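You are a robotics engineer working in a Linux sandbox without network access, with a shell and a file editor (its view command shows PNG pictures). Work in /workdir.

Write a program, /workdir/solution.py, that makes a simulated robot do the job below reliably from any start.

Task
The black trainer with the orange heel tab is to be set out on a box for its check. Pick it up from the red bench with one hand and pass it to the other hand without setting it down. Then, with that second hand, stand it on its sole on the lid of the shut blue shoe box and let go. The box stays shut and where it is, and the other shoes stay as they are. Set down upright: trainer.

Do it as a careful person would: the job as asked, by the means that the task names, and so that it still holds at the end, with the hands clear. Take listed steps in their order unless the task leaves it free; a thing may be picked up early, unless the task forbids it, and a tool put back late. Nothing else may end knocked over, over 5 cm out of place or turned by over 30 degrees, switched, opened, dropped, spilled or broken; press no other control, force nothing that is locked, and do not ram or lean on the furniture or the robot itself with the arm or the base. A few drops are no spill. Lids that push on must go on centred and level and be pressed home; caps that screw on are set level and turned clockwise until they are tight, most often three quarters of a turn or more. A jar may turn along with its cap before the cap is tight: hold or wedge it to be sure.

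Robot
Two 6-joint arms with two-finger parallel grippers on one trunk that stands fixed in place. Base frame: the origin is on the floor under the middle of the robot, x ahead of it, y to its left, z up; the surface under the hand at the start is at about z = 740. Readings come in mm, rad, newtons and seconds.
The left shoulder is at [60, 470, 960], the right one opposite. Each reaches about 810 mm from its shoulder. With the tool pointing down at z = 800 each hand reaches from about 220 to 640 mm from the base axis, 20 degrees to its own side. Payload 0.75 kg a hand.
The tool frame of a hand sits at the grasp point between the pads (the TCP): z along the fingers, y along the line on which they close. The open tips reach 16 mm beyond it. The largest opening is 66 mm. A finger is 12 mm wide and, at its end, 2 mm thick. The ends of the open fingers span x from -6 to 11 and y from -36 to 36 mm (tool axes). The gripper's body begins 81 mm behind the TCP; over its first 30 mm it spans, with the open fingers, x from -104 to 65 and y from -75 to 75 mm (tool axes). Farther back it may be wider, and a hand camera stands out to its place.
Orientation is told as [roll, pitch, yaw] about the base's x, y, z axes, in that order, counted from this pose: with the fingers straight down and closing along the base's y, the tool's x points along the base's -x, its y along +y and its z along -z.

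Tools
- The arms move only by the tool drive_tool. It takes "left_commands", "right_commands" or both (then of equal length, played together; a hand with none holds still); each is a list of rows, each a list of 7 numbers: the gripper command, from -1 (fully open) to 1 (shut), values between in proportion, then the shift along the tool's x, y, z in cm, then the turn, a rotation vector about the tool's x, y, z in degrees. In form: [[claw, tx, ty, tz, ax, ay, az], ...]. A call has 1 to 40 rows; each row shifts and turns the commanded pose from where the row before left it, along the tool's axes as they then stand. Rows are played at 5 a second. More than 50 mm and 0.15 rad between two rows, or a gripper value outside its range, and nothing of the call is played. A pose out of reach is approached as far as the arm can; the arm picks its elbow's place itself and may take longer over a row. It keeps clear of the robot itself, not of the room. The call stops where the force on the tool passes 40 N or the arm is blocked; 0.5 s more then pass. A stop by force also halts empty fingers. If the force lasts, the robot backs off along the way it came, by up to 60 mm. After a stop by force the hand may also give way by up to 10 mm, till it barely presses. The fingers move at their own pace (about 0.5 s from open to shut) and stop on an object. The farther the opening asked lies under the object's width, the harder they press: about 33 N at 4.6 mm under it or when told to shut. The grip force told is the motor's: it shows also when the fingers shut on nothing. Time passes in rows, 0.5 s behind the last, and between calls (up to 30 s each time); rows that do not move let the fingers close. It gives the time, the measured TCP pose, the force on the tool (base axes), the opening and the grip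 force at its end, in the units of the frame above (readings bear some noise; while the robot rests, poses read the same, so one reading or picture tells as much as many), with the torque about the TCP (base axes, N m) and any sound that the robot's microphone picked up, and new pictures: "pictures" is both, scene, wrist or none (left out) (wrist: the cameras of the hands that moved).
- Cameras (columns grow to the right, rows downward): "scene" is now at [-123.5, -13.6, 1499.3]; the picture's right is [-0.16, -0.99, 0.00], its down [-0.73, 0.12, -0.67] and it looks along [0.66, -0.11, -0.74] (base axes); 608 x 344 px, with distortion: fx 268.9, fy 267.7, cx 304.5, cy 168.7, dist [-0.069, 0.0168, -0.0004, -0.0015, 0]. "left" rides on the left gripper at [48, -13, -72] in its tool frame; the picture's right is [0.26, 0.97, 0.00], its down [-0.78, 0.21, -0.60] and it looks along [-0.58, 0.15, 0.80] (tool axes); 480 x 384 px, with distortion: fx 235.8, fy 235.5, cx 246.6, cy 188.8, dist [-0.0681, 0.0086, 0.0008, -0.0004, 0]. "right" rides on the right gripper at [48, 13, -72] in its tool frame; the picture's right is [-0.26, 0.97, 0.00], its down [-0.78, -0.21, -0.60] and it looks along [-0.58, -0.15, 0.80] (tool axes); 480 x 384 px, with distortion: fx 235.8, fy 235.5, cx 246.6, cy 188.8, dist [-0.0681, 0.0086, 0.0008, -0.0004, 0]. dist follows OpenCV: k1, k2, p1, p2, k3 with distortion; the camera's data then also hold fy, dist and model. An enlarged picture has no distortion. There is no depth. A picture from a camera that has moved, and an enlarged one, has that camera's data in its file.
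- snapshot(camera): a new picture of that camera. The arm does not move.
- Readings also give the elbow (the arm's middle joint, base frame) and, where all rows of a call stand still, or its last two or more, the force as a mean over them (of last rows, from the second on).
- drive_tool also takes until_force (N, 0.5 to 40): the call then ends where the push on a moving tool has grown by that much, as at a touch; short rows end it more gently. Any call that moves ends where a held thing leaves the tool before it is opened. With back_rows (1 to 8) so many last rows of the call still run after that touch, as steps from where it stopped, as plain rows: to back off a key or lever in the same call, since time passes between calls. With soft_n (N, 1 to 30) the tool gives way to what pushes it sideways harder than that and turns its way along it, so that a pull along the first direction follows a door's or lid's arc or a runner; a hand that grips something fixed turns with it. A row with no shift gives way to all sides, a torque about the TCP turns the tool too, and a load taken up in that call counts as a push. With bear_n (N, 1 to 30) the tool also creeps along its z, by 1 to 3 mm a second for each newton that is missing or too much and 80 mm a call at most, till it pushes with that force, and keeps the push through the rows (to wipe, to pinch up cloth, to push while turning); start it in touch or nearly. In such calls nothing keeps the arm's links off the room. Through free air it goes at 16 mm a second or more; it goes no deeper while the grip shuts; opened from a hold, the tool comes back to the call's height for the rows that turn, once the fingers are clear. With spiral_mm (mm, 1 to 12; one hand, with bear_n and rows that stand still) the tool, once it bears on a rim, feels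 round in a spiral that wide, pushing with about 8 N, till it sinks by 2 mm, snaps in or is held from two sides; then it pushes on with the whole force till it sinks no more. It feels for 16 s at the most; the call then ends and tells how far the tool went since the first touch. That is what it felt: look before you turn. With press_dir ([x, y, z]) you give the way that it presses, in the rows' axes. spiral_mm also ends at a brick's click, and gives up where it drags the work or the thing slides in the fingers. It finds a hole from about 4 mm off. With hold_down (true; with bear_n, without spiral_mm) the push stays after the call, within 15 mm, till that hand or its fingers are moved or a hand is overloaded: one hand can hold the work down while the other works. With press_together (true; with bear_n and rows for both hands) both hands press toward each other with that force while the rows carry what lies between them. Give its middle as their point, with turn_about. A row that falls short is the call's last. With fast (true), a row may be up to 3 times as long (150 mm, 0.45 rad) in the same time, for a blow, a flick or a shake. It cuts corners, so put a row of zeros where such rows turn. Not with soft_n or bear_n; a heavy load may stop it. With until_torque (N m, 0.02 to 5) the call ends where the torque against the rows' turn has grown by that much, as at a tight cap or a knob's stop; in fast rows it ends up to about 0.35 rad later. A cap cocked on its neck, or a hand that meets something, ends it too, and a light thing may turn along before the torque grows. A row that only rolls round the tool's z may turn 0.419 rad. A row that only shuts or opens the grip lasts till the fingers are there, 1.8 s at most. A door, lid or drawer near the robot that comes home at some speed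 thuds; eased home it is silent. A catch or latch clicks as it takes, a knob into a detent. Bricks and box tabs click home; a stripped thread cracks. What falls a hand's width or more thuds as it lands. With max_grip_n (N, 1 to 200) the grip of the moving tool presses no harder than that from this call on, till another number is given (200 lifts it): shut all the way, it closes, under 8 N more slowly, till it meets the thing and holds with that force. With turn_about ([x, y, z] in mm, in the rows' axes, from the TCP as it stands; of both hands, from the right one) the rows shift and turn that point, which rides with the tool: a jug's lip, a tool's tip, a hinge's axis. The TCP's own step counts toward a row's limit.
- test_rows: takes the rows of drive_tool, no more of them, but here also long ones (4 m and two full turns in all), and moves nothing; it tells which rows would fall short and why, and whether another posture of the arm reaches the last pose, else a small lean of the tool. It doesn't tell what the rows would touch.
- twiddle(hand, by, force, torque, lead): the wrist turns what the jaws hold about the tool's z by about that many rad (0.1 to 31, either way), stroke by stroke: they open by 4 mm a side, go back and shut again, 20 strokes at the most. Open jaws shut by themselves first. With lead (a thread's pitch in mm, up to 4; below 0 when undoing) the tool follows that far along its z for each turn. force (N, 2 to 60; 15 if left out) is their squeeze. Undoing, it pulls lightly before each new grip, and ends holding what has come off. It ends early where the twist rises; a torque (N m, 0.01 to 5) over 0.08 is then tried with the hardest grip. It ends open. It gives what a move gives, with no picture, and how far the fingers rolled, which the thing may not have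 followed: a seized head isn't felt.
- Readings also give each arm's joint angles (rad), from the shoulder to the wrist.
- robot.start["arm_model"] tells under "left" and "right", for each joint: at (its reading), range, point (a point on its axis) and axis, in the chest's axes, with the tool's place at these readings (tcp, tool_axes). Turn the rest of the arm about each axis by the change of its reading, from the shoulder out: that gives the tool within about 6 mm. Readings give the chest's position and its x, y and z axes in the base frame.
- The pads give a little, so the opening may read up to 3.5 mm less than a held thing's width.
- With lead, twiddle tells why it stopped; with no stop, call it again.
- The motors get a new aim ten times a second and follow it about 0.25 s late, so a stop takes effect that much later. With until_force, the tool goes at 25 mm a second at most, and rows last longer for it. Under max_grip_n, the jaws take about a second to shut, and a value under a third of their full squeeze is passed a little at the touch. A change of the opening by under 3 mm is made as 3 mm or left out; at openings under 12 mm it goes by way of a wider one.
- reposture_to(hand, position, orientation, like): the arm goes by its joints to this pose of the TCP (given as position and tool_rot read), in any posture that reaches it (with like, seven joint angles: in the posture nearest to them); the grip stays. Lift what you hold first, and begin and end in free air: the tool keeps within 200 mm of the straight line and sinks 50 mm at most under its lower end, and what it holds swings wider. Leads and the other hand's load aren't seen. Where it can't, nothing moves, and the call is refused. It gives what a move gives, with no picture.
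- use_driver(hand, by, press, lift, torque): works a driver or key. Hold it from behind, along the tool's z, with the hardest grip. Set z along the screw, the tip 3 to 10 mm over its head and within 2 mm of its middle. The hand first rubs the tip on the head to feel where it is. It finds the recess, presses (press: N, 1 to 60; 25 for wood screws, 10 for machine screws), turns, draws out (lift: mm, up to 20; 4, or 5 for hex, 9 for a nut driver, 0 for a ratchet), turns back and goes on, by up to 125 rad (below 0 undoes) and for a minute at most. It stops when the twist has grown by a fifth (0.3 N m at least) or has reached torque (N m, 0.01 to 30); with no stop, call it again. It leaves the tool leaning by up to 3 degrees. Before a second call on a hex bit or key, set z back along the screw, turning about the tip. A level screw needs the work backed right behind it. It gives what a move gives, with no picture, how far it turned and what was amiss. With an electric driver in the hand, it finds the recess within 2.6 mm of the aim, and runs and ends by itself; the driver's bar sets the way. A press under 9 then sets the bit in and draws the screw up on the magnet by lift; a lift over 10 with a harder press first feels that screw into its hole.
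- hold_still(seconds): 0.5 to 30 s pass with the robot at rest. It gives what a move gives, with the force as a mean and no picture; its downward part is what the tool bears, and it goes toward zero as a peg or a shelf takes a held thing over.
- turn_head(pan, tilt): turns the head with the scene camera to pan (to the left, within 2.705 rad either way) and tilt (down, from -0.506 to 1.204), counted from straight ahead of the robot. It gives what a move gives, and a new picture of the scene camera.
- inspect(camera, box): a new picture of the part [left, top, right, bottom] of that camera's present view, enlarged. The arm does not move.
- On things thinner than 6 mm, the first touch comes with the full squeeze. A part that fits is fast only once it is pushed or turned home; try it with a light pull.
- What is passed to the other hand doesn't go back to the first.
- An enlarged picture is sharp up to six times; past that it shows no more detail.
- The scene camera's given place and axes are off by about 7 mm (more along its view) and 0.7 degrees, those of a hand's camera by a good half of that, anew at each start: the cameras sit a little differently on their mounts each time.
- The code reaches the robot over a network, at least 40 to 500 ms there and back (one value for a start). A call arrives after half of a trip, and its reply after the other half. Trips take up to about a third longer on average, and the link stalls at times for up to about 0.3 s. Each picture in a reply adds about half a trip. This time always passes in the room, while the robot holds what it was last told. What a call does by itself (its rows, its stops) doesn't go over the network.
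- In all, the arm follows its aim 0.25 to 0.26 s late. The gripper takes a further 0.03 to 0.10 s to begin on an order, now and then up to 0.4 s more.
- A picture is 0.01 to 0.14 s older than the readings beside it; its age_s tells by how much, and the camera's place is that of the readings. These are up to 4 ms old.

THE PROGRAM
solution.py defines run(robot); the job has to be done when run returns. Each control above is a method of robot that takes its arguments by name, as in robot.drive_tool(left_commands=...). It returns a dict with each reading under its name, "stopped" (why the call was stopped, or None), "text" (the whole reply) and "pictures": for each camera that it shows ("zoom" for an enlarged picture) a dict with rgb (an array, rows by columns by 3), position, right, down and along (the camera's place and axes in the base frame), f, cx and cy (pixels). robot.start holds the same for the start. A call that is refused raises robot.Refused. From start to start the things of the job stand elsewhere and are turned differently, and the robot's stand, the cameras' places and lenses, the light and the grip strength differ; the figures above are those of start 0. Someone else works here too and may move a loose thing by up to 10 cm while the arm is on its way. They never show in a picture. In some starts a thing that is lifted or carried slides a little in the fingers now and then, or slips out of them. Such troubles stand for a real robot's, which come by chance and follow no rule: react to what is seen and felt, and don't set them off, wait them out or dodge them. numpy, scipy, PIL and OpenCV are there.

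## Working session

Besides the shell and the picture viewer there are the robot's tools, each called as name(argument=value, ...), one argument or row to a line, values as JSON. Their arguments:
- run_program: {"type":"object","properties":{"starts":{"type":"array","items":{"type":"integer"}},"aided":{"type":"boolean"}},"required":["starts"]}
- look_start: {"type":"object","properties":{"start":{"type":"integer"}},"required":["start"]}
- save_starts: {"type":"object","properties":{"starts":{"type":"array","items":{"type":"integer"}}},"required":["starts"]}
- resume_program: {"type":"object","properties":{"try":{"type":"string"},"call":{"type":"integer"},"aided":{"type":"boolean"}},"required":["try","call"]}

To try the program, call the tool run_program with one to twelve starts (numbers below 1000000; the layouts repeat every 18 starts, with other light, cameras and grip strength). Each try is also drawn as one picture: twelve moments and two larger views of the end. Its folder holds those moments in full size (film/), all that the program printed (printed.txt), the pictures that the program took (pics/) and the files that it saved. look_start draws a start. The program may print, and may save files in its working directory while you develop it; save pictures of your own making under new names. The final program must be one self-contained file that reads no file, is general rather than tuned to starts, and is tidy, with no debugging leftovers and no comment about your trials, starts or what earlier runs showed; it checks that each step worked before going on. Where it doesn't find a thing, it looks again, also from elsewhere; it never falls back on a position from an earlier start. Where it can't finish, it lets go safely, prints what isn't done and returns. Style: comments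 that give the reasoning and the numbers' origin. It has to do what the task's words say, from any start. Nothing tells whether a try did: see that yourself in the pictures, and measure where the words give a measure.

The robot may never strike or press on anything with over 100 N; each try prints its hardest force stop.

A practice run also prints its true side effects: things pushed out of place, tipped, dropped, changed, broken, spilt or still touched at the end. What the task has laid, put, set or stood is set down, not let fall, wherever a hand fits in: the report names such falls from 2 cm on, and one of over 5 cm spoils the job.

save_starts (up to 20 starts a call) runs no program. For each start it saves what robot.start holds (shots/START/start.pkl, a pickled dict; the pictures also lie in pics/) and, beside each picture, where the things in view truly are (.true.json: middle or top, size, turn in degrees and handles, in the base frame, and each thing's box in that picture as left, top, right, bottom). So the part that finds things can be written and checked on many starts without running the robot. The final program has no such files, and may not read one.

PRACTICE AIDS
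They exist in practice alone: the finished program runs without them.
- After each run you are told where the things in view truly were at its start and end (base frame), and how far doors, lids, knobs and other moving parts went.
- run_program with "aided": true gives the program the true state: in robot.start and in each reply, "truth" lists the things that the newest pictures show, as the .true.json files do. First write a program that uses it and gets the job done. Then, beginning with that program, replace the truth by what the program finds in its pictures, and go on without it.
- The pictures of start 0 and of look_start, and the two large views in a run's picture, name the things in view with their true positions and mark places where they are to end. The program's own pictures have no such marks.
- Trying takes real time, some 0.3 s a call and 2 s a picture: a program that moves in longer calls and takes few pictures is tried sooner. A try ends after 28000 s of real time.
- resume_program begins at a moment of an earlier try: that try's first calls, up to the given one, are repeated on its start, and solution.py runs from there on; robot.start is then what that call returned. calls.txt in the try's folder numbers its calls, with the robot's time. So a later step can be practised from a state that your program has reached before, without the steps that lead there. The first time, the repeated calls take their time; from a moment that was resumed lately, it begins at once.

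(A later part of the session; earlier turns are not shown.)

View /tmp/m0.png

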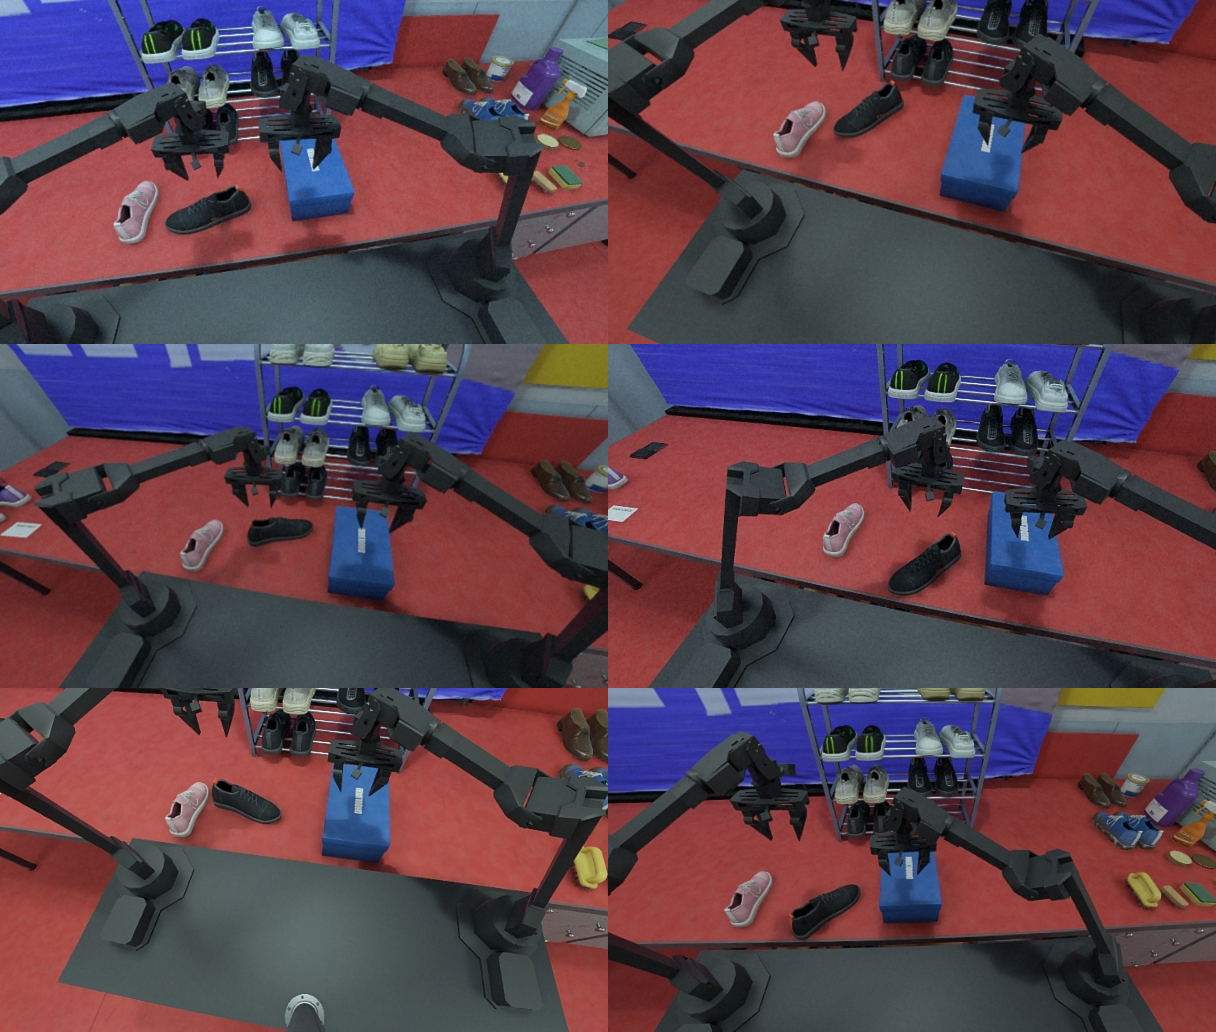

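View /tmp/m1.png

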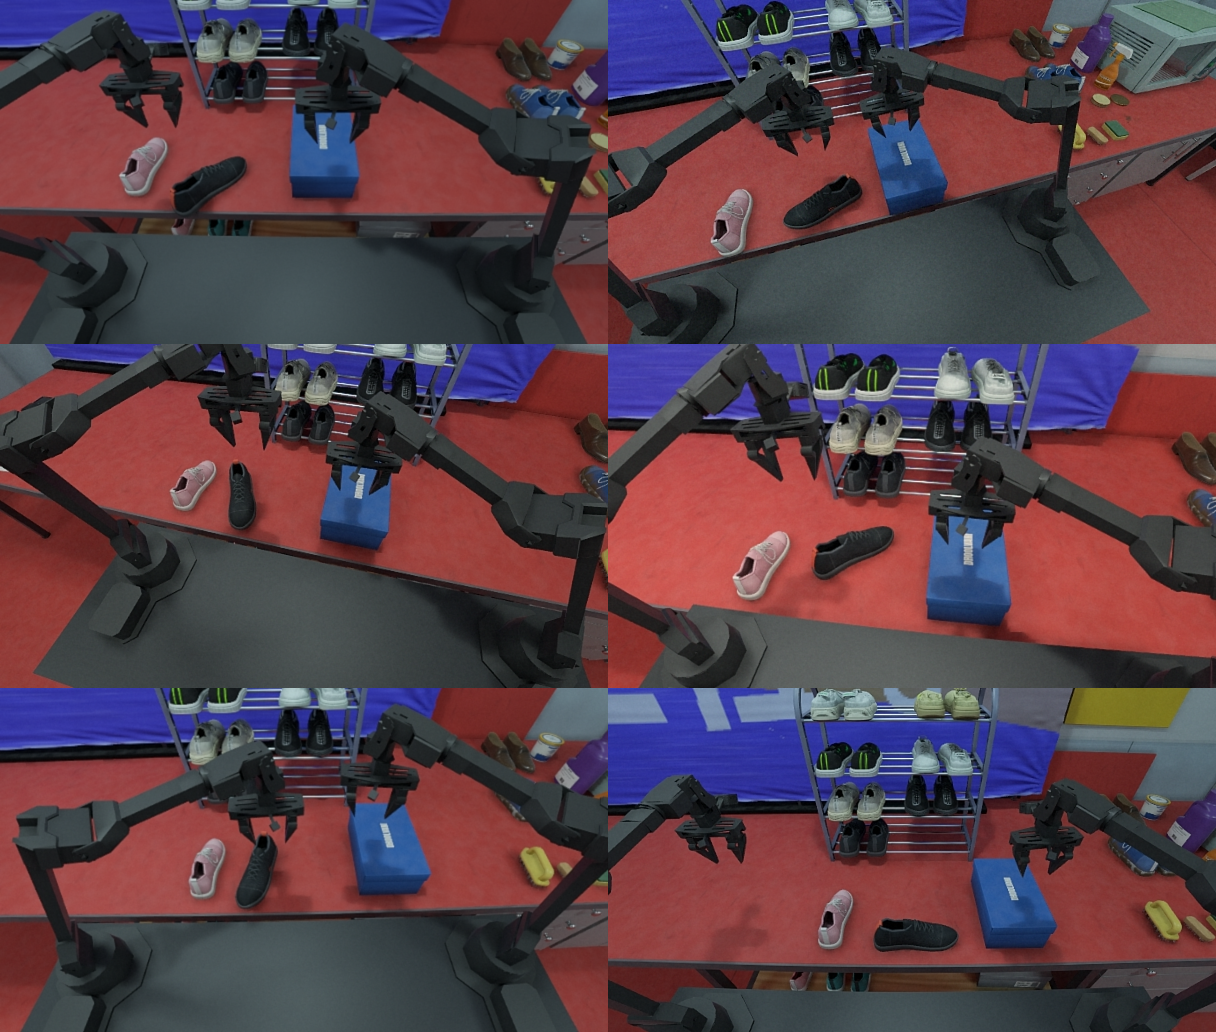

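View /tmp/m2.png

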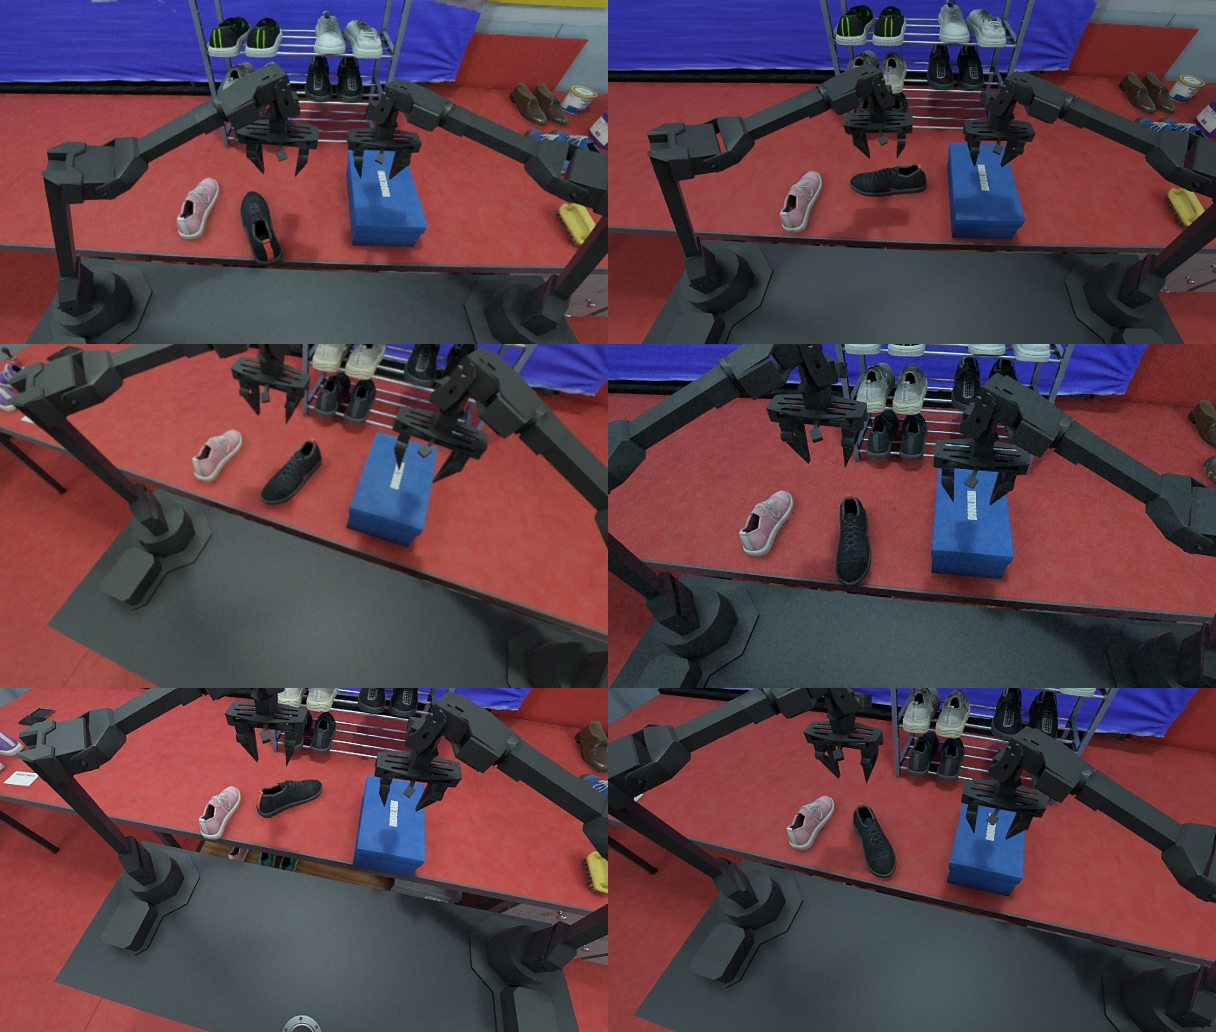

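```bash
mkdir -p /workdir/dev && cd /workdir/dev && cat > lib0.py <<'EOF'
import numpy as np, cv2, pickle, time
from scipy.spatial.transform import Rotation as Rot
DOWN = np.diag([-1.0, 1.0, -1.0])
def rot(axis, deg):
    a=np.asarray({'x':(1,0,0),'y':(0,1,0),'z':(0,0,1)}[axis] if isinstance(axis,str) else axis,float)
    return Rot.from_rotvec(a/np.linalg.norm(a)*np.radians(deg)).as_matrix()
def pose(R=np.eye(3), p=(0,0,0)):
    T=np.eye(4); T[:3,:3]=R; T[:3,3]=p; return T
def inv(T):
    return pose(T[:3,:3].T, -T[:3,:3].T@T[:3,3])
def read_pose(r, hand):
    return pose(Rot.from_euler('xyz', r[hand+'_tool_rot']).as_matrix()@DOWN, r[hand+'_position'])
def cam_pose(p):
    R=np.array([p['right'],p['down'],p['along']],float).T
    u,_,vt=np.linalg.svd(R)
    return pose(u@vt,p['position'])
def cam_K(p):
    return np.array([[p['f'],0,p['cx']],[0,p.get('fy',p['f']),p['cy']],[0,0,1.]]), np.array(p.get('dist',np.zeros(5)),float)
def project(p, X, T=None):
    T=cam_pose(p) if T is None else T
    X=np.atleast_2d(np.asarray(X,float))
    c=(X-T[:3,3])@T[:3,:3]
    K,d=cam_K(p)
    x=c[:,0]/c[:,2]; y=c[:,1]/c[:,2]; r2=x*x+y*y
    k=1+d[0]*r2+d[1]*r2*r2+d[4]*r2**3
    xd=x*k+2*d[2]*x*y+d[3]*(r2+2*x*x); yd=y*k+d[2]*(r2+2*y*y)+2*d[3]*x*y
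    return np.c_[K[0,0]*xd+K[0,2],K[1,1]*yd+K[1,2]]
def rays(p, uv, T=None):
    T=cam_pose(p) if T is None else T
    K,d=cam_K(p)
    n=cv2.undistortPoints(np.asarray(uv,float).reshape(-1,1,2),K,d).reshape(-1,2)
    return np.c_[n,np.ones(len(n))]@T[:3,:3].T
def on_plane(p, uv, z, T=None):
    T=cam_pose(p) if T is None else T
    d=rays(p,uv,T); o=T[:3,3]
    return o+d*((z-o[2])/d[:,2])[:,None]
def between(A,B,n):
    rv=Rot.from_matrix(A[:3,:3].T@B[:3,:3]).as_rotvec()
    return [pose(A[:3,:3]@Rot.from_rotvec(rv*t).as_matrix(), A[:3,3]+(B[:3,3]-A[:3,3])*t) for t in np.arange(1,n+1)/n]
def gap(A,B):
    return np.linalg.norm(A[:3,3]-B[:3,3]), np.degrees(Rot.from_matrix(A[:3,:3].T@B[:3,:3]).magnitude())
def rows_for(A, path, claw):
    out=[]
    for B in path:
        D=inv(A)@B
        out.append([float(claw)]+[float(v) for v in D[:3,3]/10]+[float(v) for v in np.degrees(Rot.from_matrix(D[:3,:3]).as_rotvec())])
        A=B
    return out
def fmt(T):
    return f"{np.round(T[:3,3],1)} rpy {np.round(np.degrees(Rot.from_matrix(T[:3,:3]@DOWN).as_euler('xyz')),1)}"
class Bot:
    def __init__(s, robot):
        s.robot=robot; s.r=robot.start
        s.cmd={h:read_pose(s.r,h) for h in('left','right')}
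        s.claw={h:-1.0 for h in s.cmd}
        s.log=[]
    def at(s,h): return read_pose(s.r,h)
    def keep(s,tag,r):
        s.log.append((tag,r)); return r
    def save(s):
        pickle.dump(s.log,open('log.pkl','wb'))
    def move(s, step=30, turn=7, wait=0, verbose=True, **kw):
        goals={h:kw.pop(h) for h in('left','right') if h in kw}
        n=1
        for h,G in goals.items():
            d,a=gap(s.cmd[h],G); n=max(n,int(np.ceil(d/step)),int(np.ceil(a/turn)))
        rows={h:rows_for(s.cmd[h],between(s.cmd[h],G,n)+[G]*wait,s.claw[h]) for h,G in goals.items()}
        for i in range(0,n+wait,40):
            s.r=s.robot.drive_tool(**{h+'_commands':v[i:i+40] for h,v in rows.items()},**kw)
            if s.r['stopped']: print('STOPPED',s.r['stopped']); break
        for h,G in goals.items():
            s.cmd[h]=G if not s.r['stopped'] else s.at(h)
            if verbose: print(f"t={s.r['time']} {h} goal {fmt(G)} at {fmt(s.at(h))} F {s.r[h+'_force']} M {s.r[h+'_moment']} w {s.r[h+'_width']} g {s.r[h+'_grasp_force']}")
        return s.r
EOF
cat > e1.py <<'EOF'
def run(robot):
    b=Bot(robot)
    print(robot.start.get('truth'))
    b.keep('start',robot.start)
    sc=robot.start['pictures']['scene']
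    def zoom(P,half):
        u,v=project(sc,P)[0]
        r=b.keep('zoom',robot.inspect(camera='scene',box=[int(u-half),int(v-half*0.75),int(u+half),int(v+half*0.75)]))
        print({k:(v.shape if k=='rgb' else v) for k,v in r['pictures']['zoom'].items()}, list(r.keys()))
        print(r['text'])
    zoom([424,211,792],56)
    zoom([322,148,1120],60)
    c=np.array([424,211,792.])
    # plain moves, to see where a call begins
    for i in range(3):
        b.move(left=b.cmd['left'])
    print(b.r['text'])
    b.move(right=pose(DOWN,[300,-350,1090]))
    for p,R in [([400,190,950],DOWN),([480,190,950],rot('y',25)@DOWN),([520,190,930],rot('y',55)@DOWN),([330,190,850],rot('y',-15)@DOWN),
                ([440,130,950],rot('z',105-15)@rot('y',25)@DOWN),([440,130,900],rot('z',105-15)@rot('y',25)@DOWN),([420,200,950],DOWN),
                ([410,260,950],rot('z',-75-15)@rot('y',10)@DOWN),([435,170,900],rot('z',-75-15)@rot('y',10)@DOWN),([390,330,880],rot('z',-75-15)@rot('y',-20)@DOWN)]:
        b.keep('view',b.move(left=pose(R,p),wait=2,pictures='both'))
    print(b.r['text'])
    print(b.r['truth'])
    b.save()
EOF
cat lib0.py e1.py > ../solution.py
```

```text
(no output)
```

run_program(
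  starts=[0],
  aided=true,
)

```text
start 0: the program ran to its end; ended at 41 s after 16 calls; force stops 0; side effects: none; picture: runs/002_start0/film.png
truly, at the start (base frame, mm): orange-tabbed trainer middle [424.0, 211.0, 792.0], turned 105.0 degrees; box lid middle [512.0, -150.0, 842.0], turned 0.0 degrees; shoe box middle [512.0, -150.0, 798.0], turned 0.0 degrees; gym shoe middle [472.0, 448.0, 790.0], turned 0.0 degrees
truly, at the end (base frame, mm): orange-tabbed trainer middle [424.0, 211.0, 792.0], turned 105.0 degrees; box lid middle [512.0, -150.0, 842.0], turned 0.0 degrees; gym shoe middle [472.0, 448.0, 790.0], turned 0.0 degrees; shoe box middle [512.0, -150.0, 798.0], turned 0.0 degrees; mesh trainer middle [838.0, 271.0, 841.0], turned 1.0 degrees
2
t=23.0 left goal [440. 130. 950.] rpy [-0. 25. 90.] at [396.8 133.  914. ] rpy [-29.5  20.6  77.8] F [-1.8, 0.3, -8.0] M [0.39, 0.27, -0.07] w 65.9 g 0.0
t=25.1 left goal [440. 130. 900.] rpy [-0. 25. 90.] at [422.4 130.8 886. ] rpy [-31.1  21.8  77.5] F [-10.8, 8.0, 2.5] M [0.3, 0.32, -0.02] w 65.9 g 0.1
t=29.6 left goal [420. 200. 950.] rpy [0. 0. 0.] at [385.4 198.3 911.6] rpy [ -0.1 -28.4   0.6] F [11.1, -10.9, -3.8] M [-0.41, -0.09, -0.11] w 65.9 g 0.1
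t=34.0 left goal [410. 260. 950.] rpy [  0.  10. -90.] at [375.6 258.2 907.7] rpy [ 28.7   8.7 -85.1] F [9.9, -11.4, -4.5] M [-0.16, 0.01, 0.03] w 65.9 g 0.0
t=36.6 left goal [435. 170. 900.] rpy [  0.  10. -90.] at [420.7 171.7 883.6] rpy [ 29.3   8.3 -85.1] F [-9.8, 13.6, 0.8] M [-0.32, -0.16, -0.22] w 65.9 g 0.0
t=40.5 left goal [390. 330. 880.] rpy [  0. -20. -90.] at [392.  327.9 838.7] rpy [ 29.7 -17.9 -99.8] F [11.3, -5.1, -4.5] M [0.38, -0.13, 0.16] w 65.9 g 0.0
time: 40.5
left_position: [392.0, 327.9, 838.7]
left_tool_rot: [0.518, -0.312, -1.742]
left_force: [11.3, -5.1, -4.5]
left_mean force: [11.64, -5.58, -5.58]
left_moment: [0.38, -0.13, 0.16]
left_width: 65.9
left_grasp_force: 0.0
left_joint angles: [0.291, 0.094, 0.0, 2.459, 1.454, 0.208, -2.759]
left_elbow: [144.0, 445.0, 1253.0]
right_position: [299.8, -351.7, 1087.6]
right_tool_rot: [0.009, 0.009, -0.003]
right_force: [3.1, 2.9, 0.3]
right_mean force: [3.65, 2.11, 0.72]
right_moment: [-0.02, 0.0, -0.04]
right_width: 65.9
right_grasp_force: 0.2
right_joint angles: [0.45, -0.297, 0.0, 1.791, 0.012, 1.653, 0.454]
right_elbow: [32.0, -482.9, 1264.0]
left joints allow a turn about the tool's z of: [0.349, -5.76]
chest position: [0.2, 0.0, 960.1]
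chest axes: [[1.0, 0.0, 0.0], [0.0, 1.0, 0.0], [0.0, 0.0, 1.0]]
head pan, tilt: [-0.162, 0.833]
[{'name': 'orange-tabbed trainer', 'centre': [424.0, 211.0, 792.0], 'size': [278.0, 99.0, 104.0], 'yaw': 105.0, 'tilt': 0, 'foot_top_z': [740.0, 844.0]}, {'name': 'box lid', 'centre': [512.0, -150.0, 842.0], 'size': [319.0, 199.0, 36.0], 'yaw': 0.0, 'tilt': 0, 'foot_top_z': [824.0, 860.0]}, {'name': 'gym shoe', 'centre': [472.0, 448.0, 790.0], 'size': [242.0, 90.0, 100.0], 'yaw': 0.0, 'tilt': 0, 'foot_top_z': [740.0, 840.0]}, {'name': 'shoe box', 'centre': [512.0, -150.0, 798.0], 'size': [311.0, 191.0, 116.0], 'yaw': 0.0, 'tilt': 0, 'foot_top_z': [740.0, 856.0]}, {'name': 'mesh trainer', 'centre': [838.0, 271.0, 841.0], 'size': [275.0, 99.0, 101.0], 'yaw': 1.0, 'tilt': 0, 'foot_top_z': [790.0, 891.0]}]
```

```bash
cd /workdir/runs/002_start0 && ls . pics film && cut -c1-700 printed.txt | head -70; cat calls.txt | cut -c1-300
```

```text
.:
calls.txt
film
film.png
log.pkl
pics
printed.txt
solution.py

film:
00_0s.png
01_8s.png
02_10s.png
03_13s.png
04_14s.png
05_18s.png
06_25s.png
07_30s.png
08_34s.png
09_37s.png
10_40s.png
11_41s.png

pics:
000_left.json
000_left.png
000_right.json
000_right.png
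000_scene.json
000_scene.png
001_zoom.json
001_zoom.png
002_zoom.json
002_zoom.png
008_left.json
008_left.png
008_scene.json
008_scene.png
009_left.json
009_left.png
009_scene.json
009_scene.png
010_left.json
010_left.png
010_scene.json
010_scene.png
011_left.json
011_left.png
011_scene.json
011_scene.png
012_left.json
012_left.png
012_scene.json
012_scene.png
013_left.json
013_left.png
013_scene.json
013_scene.png
014_left.json
014_left.png
014_scene.json
014_scene.png
015_left.json
015_left.png
015_scene.json
015_scene.png
016_left.json
016_left.png
016_scene.json
016_scene.png
017_left.json
017_left.png
017_scene.json
017_scene.png
[{'name': 'orange-tabbed trainer', 'centre': [424.0, 211.0, 792.0], 'size': [278.0, 99.0, 104.0], 'yaw': 105.0, 'tilt': 0, 'foot_top_z': [740.0, 844.0]}, {'name': 'box lid', 'centre': [512.0, -150.0, 842.0], 'size': [319.0, 199.0, 36.0], 'yaw': 0.0, 'tilt': 0, 'foot_top_z': [824.0, 860.0]}, {'name': 'shoe box', 'centre': [512.0, -150.0, 798.0], 'size': [311.0, 191.0, 116.0], 'yaw': 0.0, 'tilt': 0, 'foot_top_z': [740.0, 856.0]}, {'name': 'gym shoe', 'centre': [472.0, 448.0, 790.0], 'size': [242.0, 90.0, 100.0], 'yaw': 0.0, 'tilt': 0, 'foot_top_z': [740.0, 840.0]}]
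{'position': array([-123.5,  -13.6, 1499.3]), 'right': array([-0.1608, -0.987 ,  0.    ]), 'down': array([-0.7295,  0.1188, -0.6736]), 'along': array([ 0.6649, -0.1083, -0.7391]), 'f': 1075.6, 'cx': 697.3, 'cy': 43.4, 'age_s': 0.103, 'rgb': (346, 608, 3)} ['stopped', 'text', '4.00 times; it has an f, cx and cy of its own', 'truth', 'pictures']
4.00 times; it has an f, cx and cy of its own
{'position': array([-123.5,  -13.6, 1499.3]), 'right': array([-0.1608, -0.987 ,  0.    ]), 'down': array([-0.7295,  0.1188, -0.6736]), 'along': array([ 0.6649, -0.1083, -0.7391]), 'f': 999.8, 'cx': 723.7, 'cy': 267.5, 'age_s': 0.1, 'rgb': (346, 608, 3)} ['stopped', 'text', '3.72 times; it has an f, cx and cy of its own', 'truth', 'pictures']
3.72 times; it has an f, cx and cy of its own
t=2.4 left goal [ 322.1  147.9 1044.3] rpy [ 0.6  0.4 -0.1] at [ 322.1  147.9 1044.1] rpy [ 0.6  0.4 -0.1] F [3.7, -4.8, 3.0] M [0.35, 0.22, 0.0] w 65.9 g 0.2
t=3.6 left goal [ 322.1  147.9 1044.3] rpy [ 0.6  0.4 -0.1] at [ 322.1  148.  1044. ] rpy [ 0.6  0.4 -0.1] F [2.7, -4.7, 3.7] M [0.34, 0.19, 0.03] w 65.9 g 0.2
t=4.7 left goal [ 322.1  147.9 1044.3] rpy [ 0.6  0.4 -0.1] at [ 322.1  148.  1043.9] rpy [ 0.6  0.4 -0.1] F [3.5, -4.1, 3.2] M [0.31, 0.13, -0.01] w 65.9 g 0.1
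time: 4.7
left_position: [322.1, 148.0, 1043.9]
left_tool_rot: [0.011, 0.007, -0.002]
left_force: [3.5, -4.1, 3.2]
left_mean force: [3.22, -3.82, 3.14]
left_moment: [0.31, 0.13, -0.01]
left_width: 65.9
left_grasp_force: 0.1
left_joint angles: [0.888, 0.199, 0.0, 1.367, 0.0, 1.588, 0.887]
left_elbow: [133.9, 379.0, 1242.0]
right_position: [280.8, -75.4, 1092.2]
right_tool_rot: [-0.011, 0.003, 0.002]
right_force: [-2.5, -4.9, -3.2]
right_mean force: [-2.17, -5.48, -4.18]
right_moment: [0.28, -0.08, 0.04]
right_width: 65.9
right_grasp_force: 0.1
right_joint angles: [1.061, 0.368, 0.0, 0.956, -0.002, 1.829, 1.058]
right_elbow: [139.9, -327.0, 1218.8]
left joints allow a turn about the tool's z of: [3.84, -2.094]
chest position: [0.2, 0.0, 960.1]
chest axes: [[1.0, 0.0, 0.0], [0.0, 1.0, 0.0], [0.0, 0.0, 1.0]]
head pan, tilt: [-0.162, 0.833]
t=7.8 right goal [ 300. -350. 1090.] rpy [0. 0. 0.] at [ 302.5 -349.1 1087.6] rpy [ 0.3  0.6 -0.1] F [13.1, 7.4, 7.6] M [0.01, -0.28, -0.04] w 65.9 g 0.1
t=10.2 left goal [400. 190. 950.] rpy [0. 0. 0.] at [400.3 188.9 956.8] rpy [-0.5 -0.4  0.2] F [3.1, -3.2, 6.6] M [0.33, 0.3, 0.03] w 65.9 g 0.0
t=12.8 left goal [480. 190. 950.] rpy [ 0. 25.  0.] at [479.5 189.1 950.9] rpy [-0.3 25.  -0.3] F [-27.2, 15.1, -6.8] M [-0.18, -0.38, 0.05] w 65.9 g 0.0
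t=14.3 left goal [520. 190. 930.] rpy [ 0. 55.  0.] at [480.5 188.6 950.5] rpy [-0.7 25.9 -0.5] F [-21.9, 10.9, -3.3] M [-0.15, -0.43, 0.11] w 65.9 g 0.0
t=18.4 left goal [330. 190. 850.] rpy [  0. -15.   0.] at [357.3 185.1 793.7] rpy [ -1.6 -44.4   1.3] F [3.8, -3.4, 4.0] M [-0.21, 0.36, -0.17] w 65.9 g 0.2
t=23.0 left goal [440. 130. 950.] rpy [-0. 25. 90.] at [396.8 133.  914. ] rpy [-29.5  20.6  77.8] F [-1.8, 0.3, -8.0] M [0.39, 0.27, -0.07] w 65.9 g 0.0
t=25.1 left goal [440. 130. 900.] rpy [-0. 25. 90.] at [422.4 130.8 886. ] rpy [-31.1  21.8  77.5] F [-10.8, 8.0, 2.5] M [0.3, 0.32, -0.02] w 65.9 g 0.1
t=29.6 left goal [420. 200. 950.] rpy [0. 0. 0.] at [385.4 198.3 911.6] rpy [ -0.1 -28.4   0.6] F [11.1, -10.9, -3.8] M [-0.41, -0.09, -0.11] w 65.9 g 0.1
t=34.0 left goal [410. 260. 950.] rpy [  0.  10. -90.] at [375.6 258.2 907.7] rpy [ 28.7   8.7 -85.1] F [9.9, -11.4, -4.5] M [-0.16, 0.01, 0.03] w 65.9 g 0.0
t=36.6 left goal [435. 170. 900.] rpy [  0.  10. -90.] at [420.7 171.7 883.6] rpy [ 29.3   8.3 -85.1] F [-9.8, 13.6, 0.8] M [-0.32, -0.16, -0.22] w 65.9 g 0.0
t=40.5 left goal [390. 330. 880.] rpy [  0. -20. -90.] at [392.  327.9 838.7] rpy [ 29.7 -17.9 -99.8] F [11.3, -5.1, -4.5] M [0.38, -0.13, 0.16] w 65.9 g 0.0
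time: 40.5
left_position: [392.0, 327.9, 838.7]
left_tool_rot: [0.518, -0.312, -1.742]
left_force: [11.3, -5.1, -4.5]
left_mean force: [11.64, -5.58, -5.58]
left_moment: [0.38, -0.13, 0.16]
left_width: 65.9
left_grasp_force: 0.0
left_joint angles: [0.291, 0.094, 0.0, 2.459, 1.454, 0.208, -2.759]
left_elbow: [144.0, 445.0, 1253.0]
right_position: [299.8, -351.7, 1087.6]
right_tool_rot: [0.009, 0.009, -0.003]
right_force: [3.1, 2.9, 0.3]
right_mean force: [3.65, 2.11, 0.72]
right_moment: [-0.02, 0.0, -0.04]
right_width: 65.9
right_grasp_force: 0.2
right_joint angles: [0.45, -0.297, 0.0, 1.791, 0.012, 1.653, 0.454]
right_elbow: [32.0, -482.9, 1264.0]
left joints allow a turn about the tool's z of: [0.349, -5.76]
chest position: [0.2, 0.0, 960.1]
chest axes: [[1.0, 0.0, 0.0], [0.0, 1.0, 0.0], [0.0, 0.0, 1.0]]
head pan, tilt: [-0.162, 0.833]
[{'name': 'orange-tabbed trainer', 'centre': [424.0, 211.0, 792.0], 'size': [278.0, 99.0, 104.0], 'yaw': 105.0, 'tilt': 0, 'foot_top_z': [740.0, 844.0]}, {'name': 'box lid', 'centre': [512.0, -150.0, 842.0], 'size': [319.0, 199.0, 36.0], 'yaw': 0.0, 'tilt': 0, 'foot_top_z': [824.0, 860.0]}, {'name': 'gym shoe', 'centre': [472.0, 448.0, 790.0], 'size': [242.0, 90.0, 100.0], 'yaw': 0.0, 'tilt': 0, 'foot_top_z': [740.0, 840.0]}, {'name': 'shoe box', 'centre': [512.0, -150.0, 798.0], 'size': [311.0, 191.0, 116.0], 'yaw': 0.0, 'tilt': 0, 'foot_top_z': [740.0, 856.0]}, {'name': 'mesh trainer', 'centre': [838.0, 271.0, 841.0], 'size': [275.0, 99.0, 101.0], 'yaw': 1.0, 'tilt': 0, 'foot_top_z': [790.
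1 0.3 s inspect
2 1.0 s inspect
3 2.4 s drive_tool
4 3.6 s drive_tool
5 4.7 s drive_tool
6 7.8 s drive_tool
7 10.2 s drive_tool
8 12.8 s drive_tool
9 14.3 s drive_tool
10 18.4 s drive_tool
11 23.0 s drive_tool
12 25.1 s drive_tool
13 29.6 s drive_tool
14 34.0 s drive_tool
15 36.6 s drive_tool
16 40.5 s drive_tool
```

View /workdir/runs/002_start0/film.png

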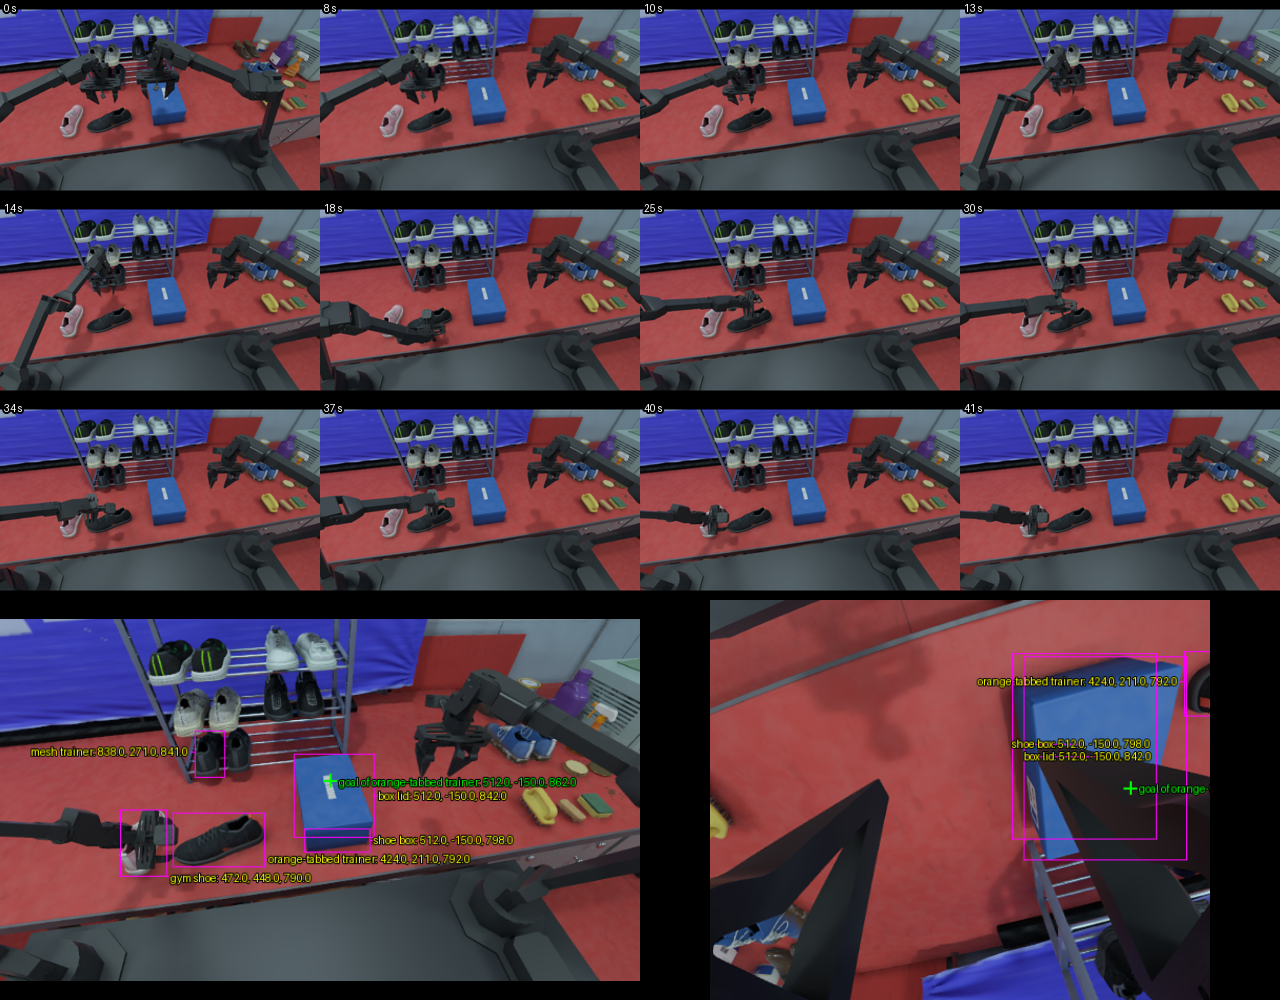

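```bash
cd /workdir && cat > dev/mont.py <<'EOF'
import sys
from PIL import Image, ImageDraw
out=sys.argv[1]; cols=int(sys.argv[2]); fs=sys.argv[3:]
sc=1.0
if fs[0].startswith('x'): sc=float(fs[0][1:]); fs=fs[1:]
g=1.0
if fs[0].startswith('g'): g=float(fs[0][1:]); fs=fs[1:]
ims=[Image.open(f).convert('RGB') for f in fs]
ims=[i.resize((int(i.width*sc),int(i.height*sc)),Image.LANCZOS).point(lambda v:255*(v/255)**g) for i in ims]
w=max(i.width for i in ims);h=max(i.height for i in ims)
M=Image.new('RGB',(w*cols,h*((len(ims)+cols-1)//cols)))
for k,(i,f) in enumerate(zip(ims,fs)):
    ImageDraw.Draw(i).text((3,3),'/'.join(f.split('/')[-3::2]) if f.count('/')>=2 else f,fill=(255,255,0))
    M.paste(i,(k%cols*w,k//cols*h))
M.save(out)
EOF
P=runs/002_start0/pics; python3 dev/mont.py /tmp/a.png 2 g0.6 $P/001_zoom.png $P/002_zoom.png; python3 dev/mont.py /tmp/b.png 3 g0.6 $P/008_left.png $P/009_left.png $P/011_left.png $P/013_left.png $P/014_left.png $P/016_left.png
```

```text
(no output)
```

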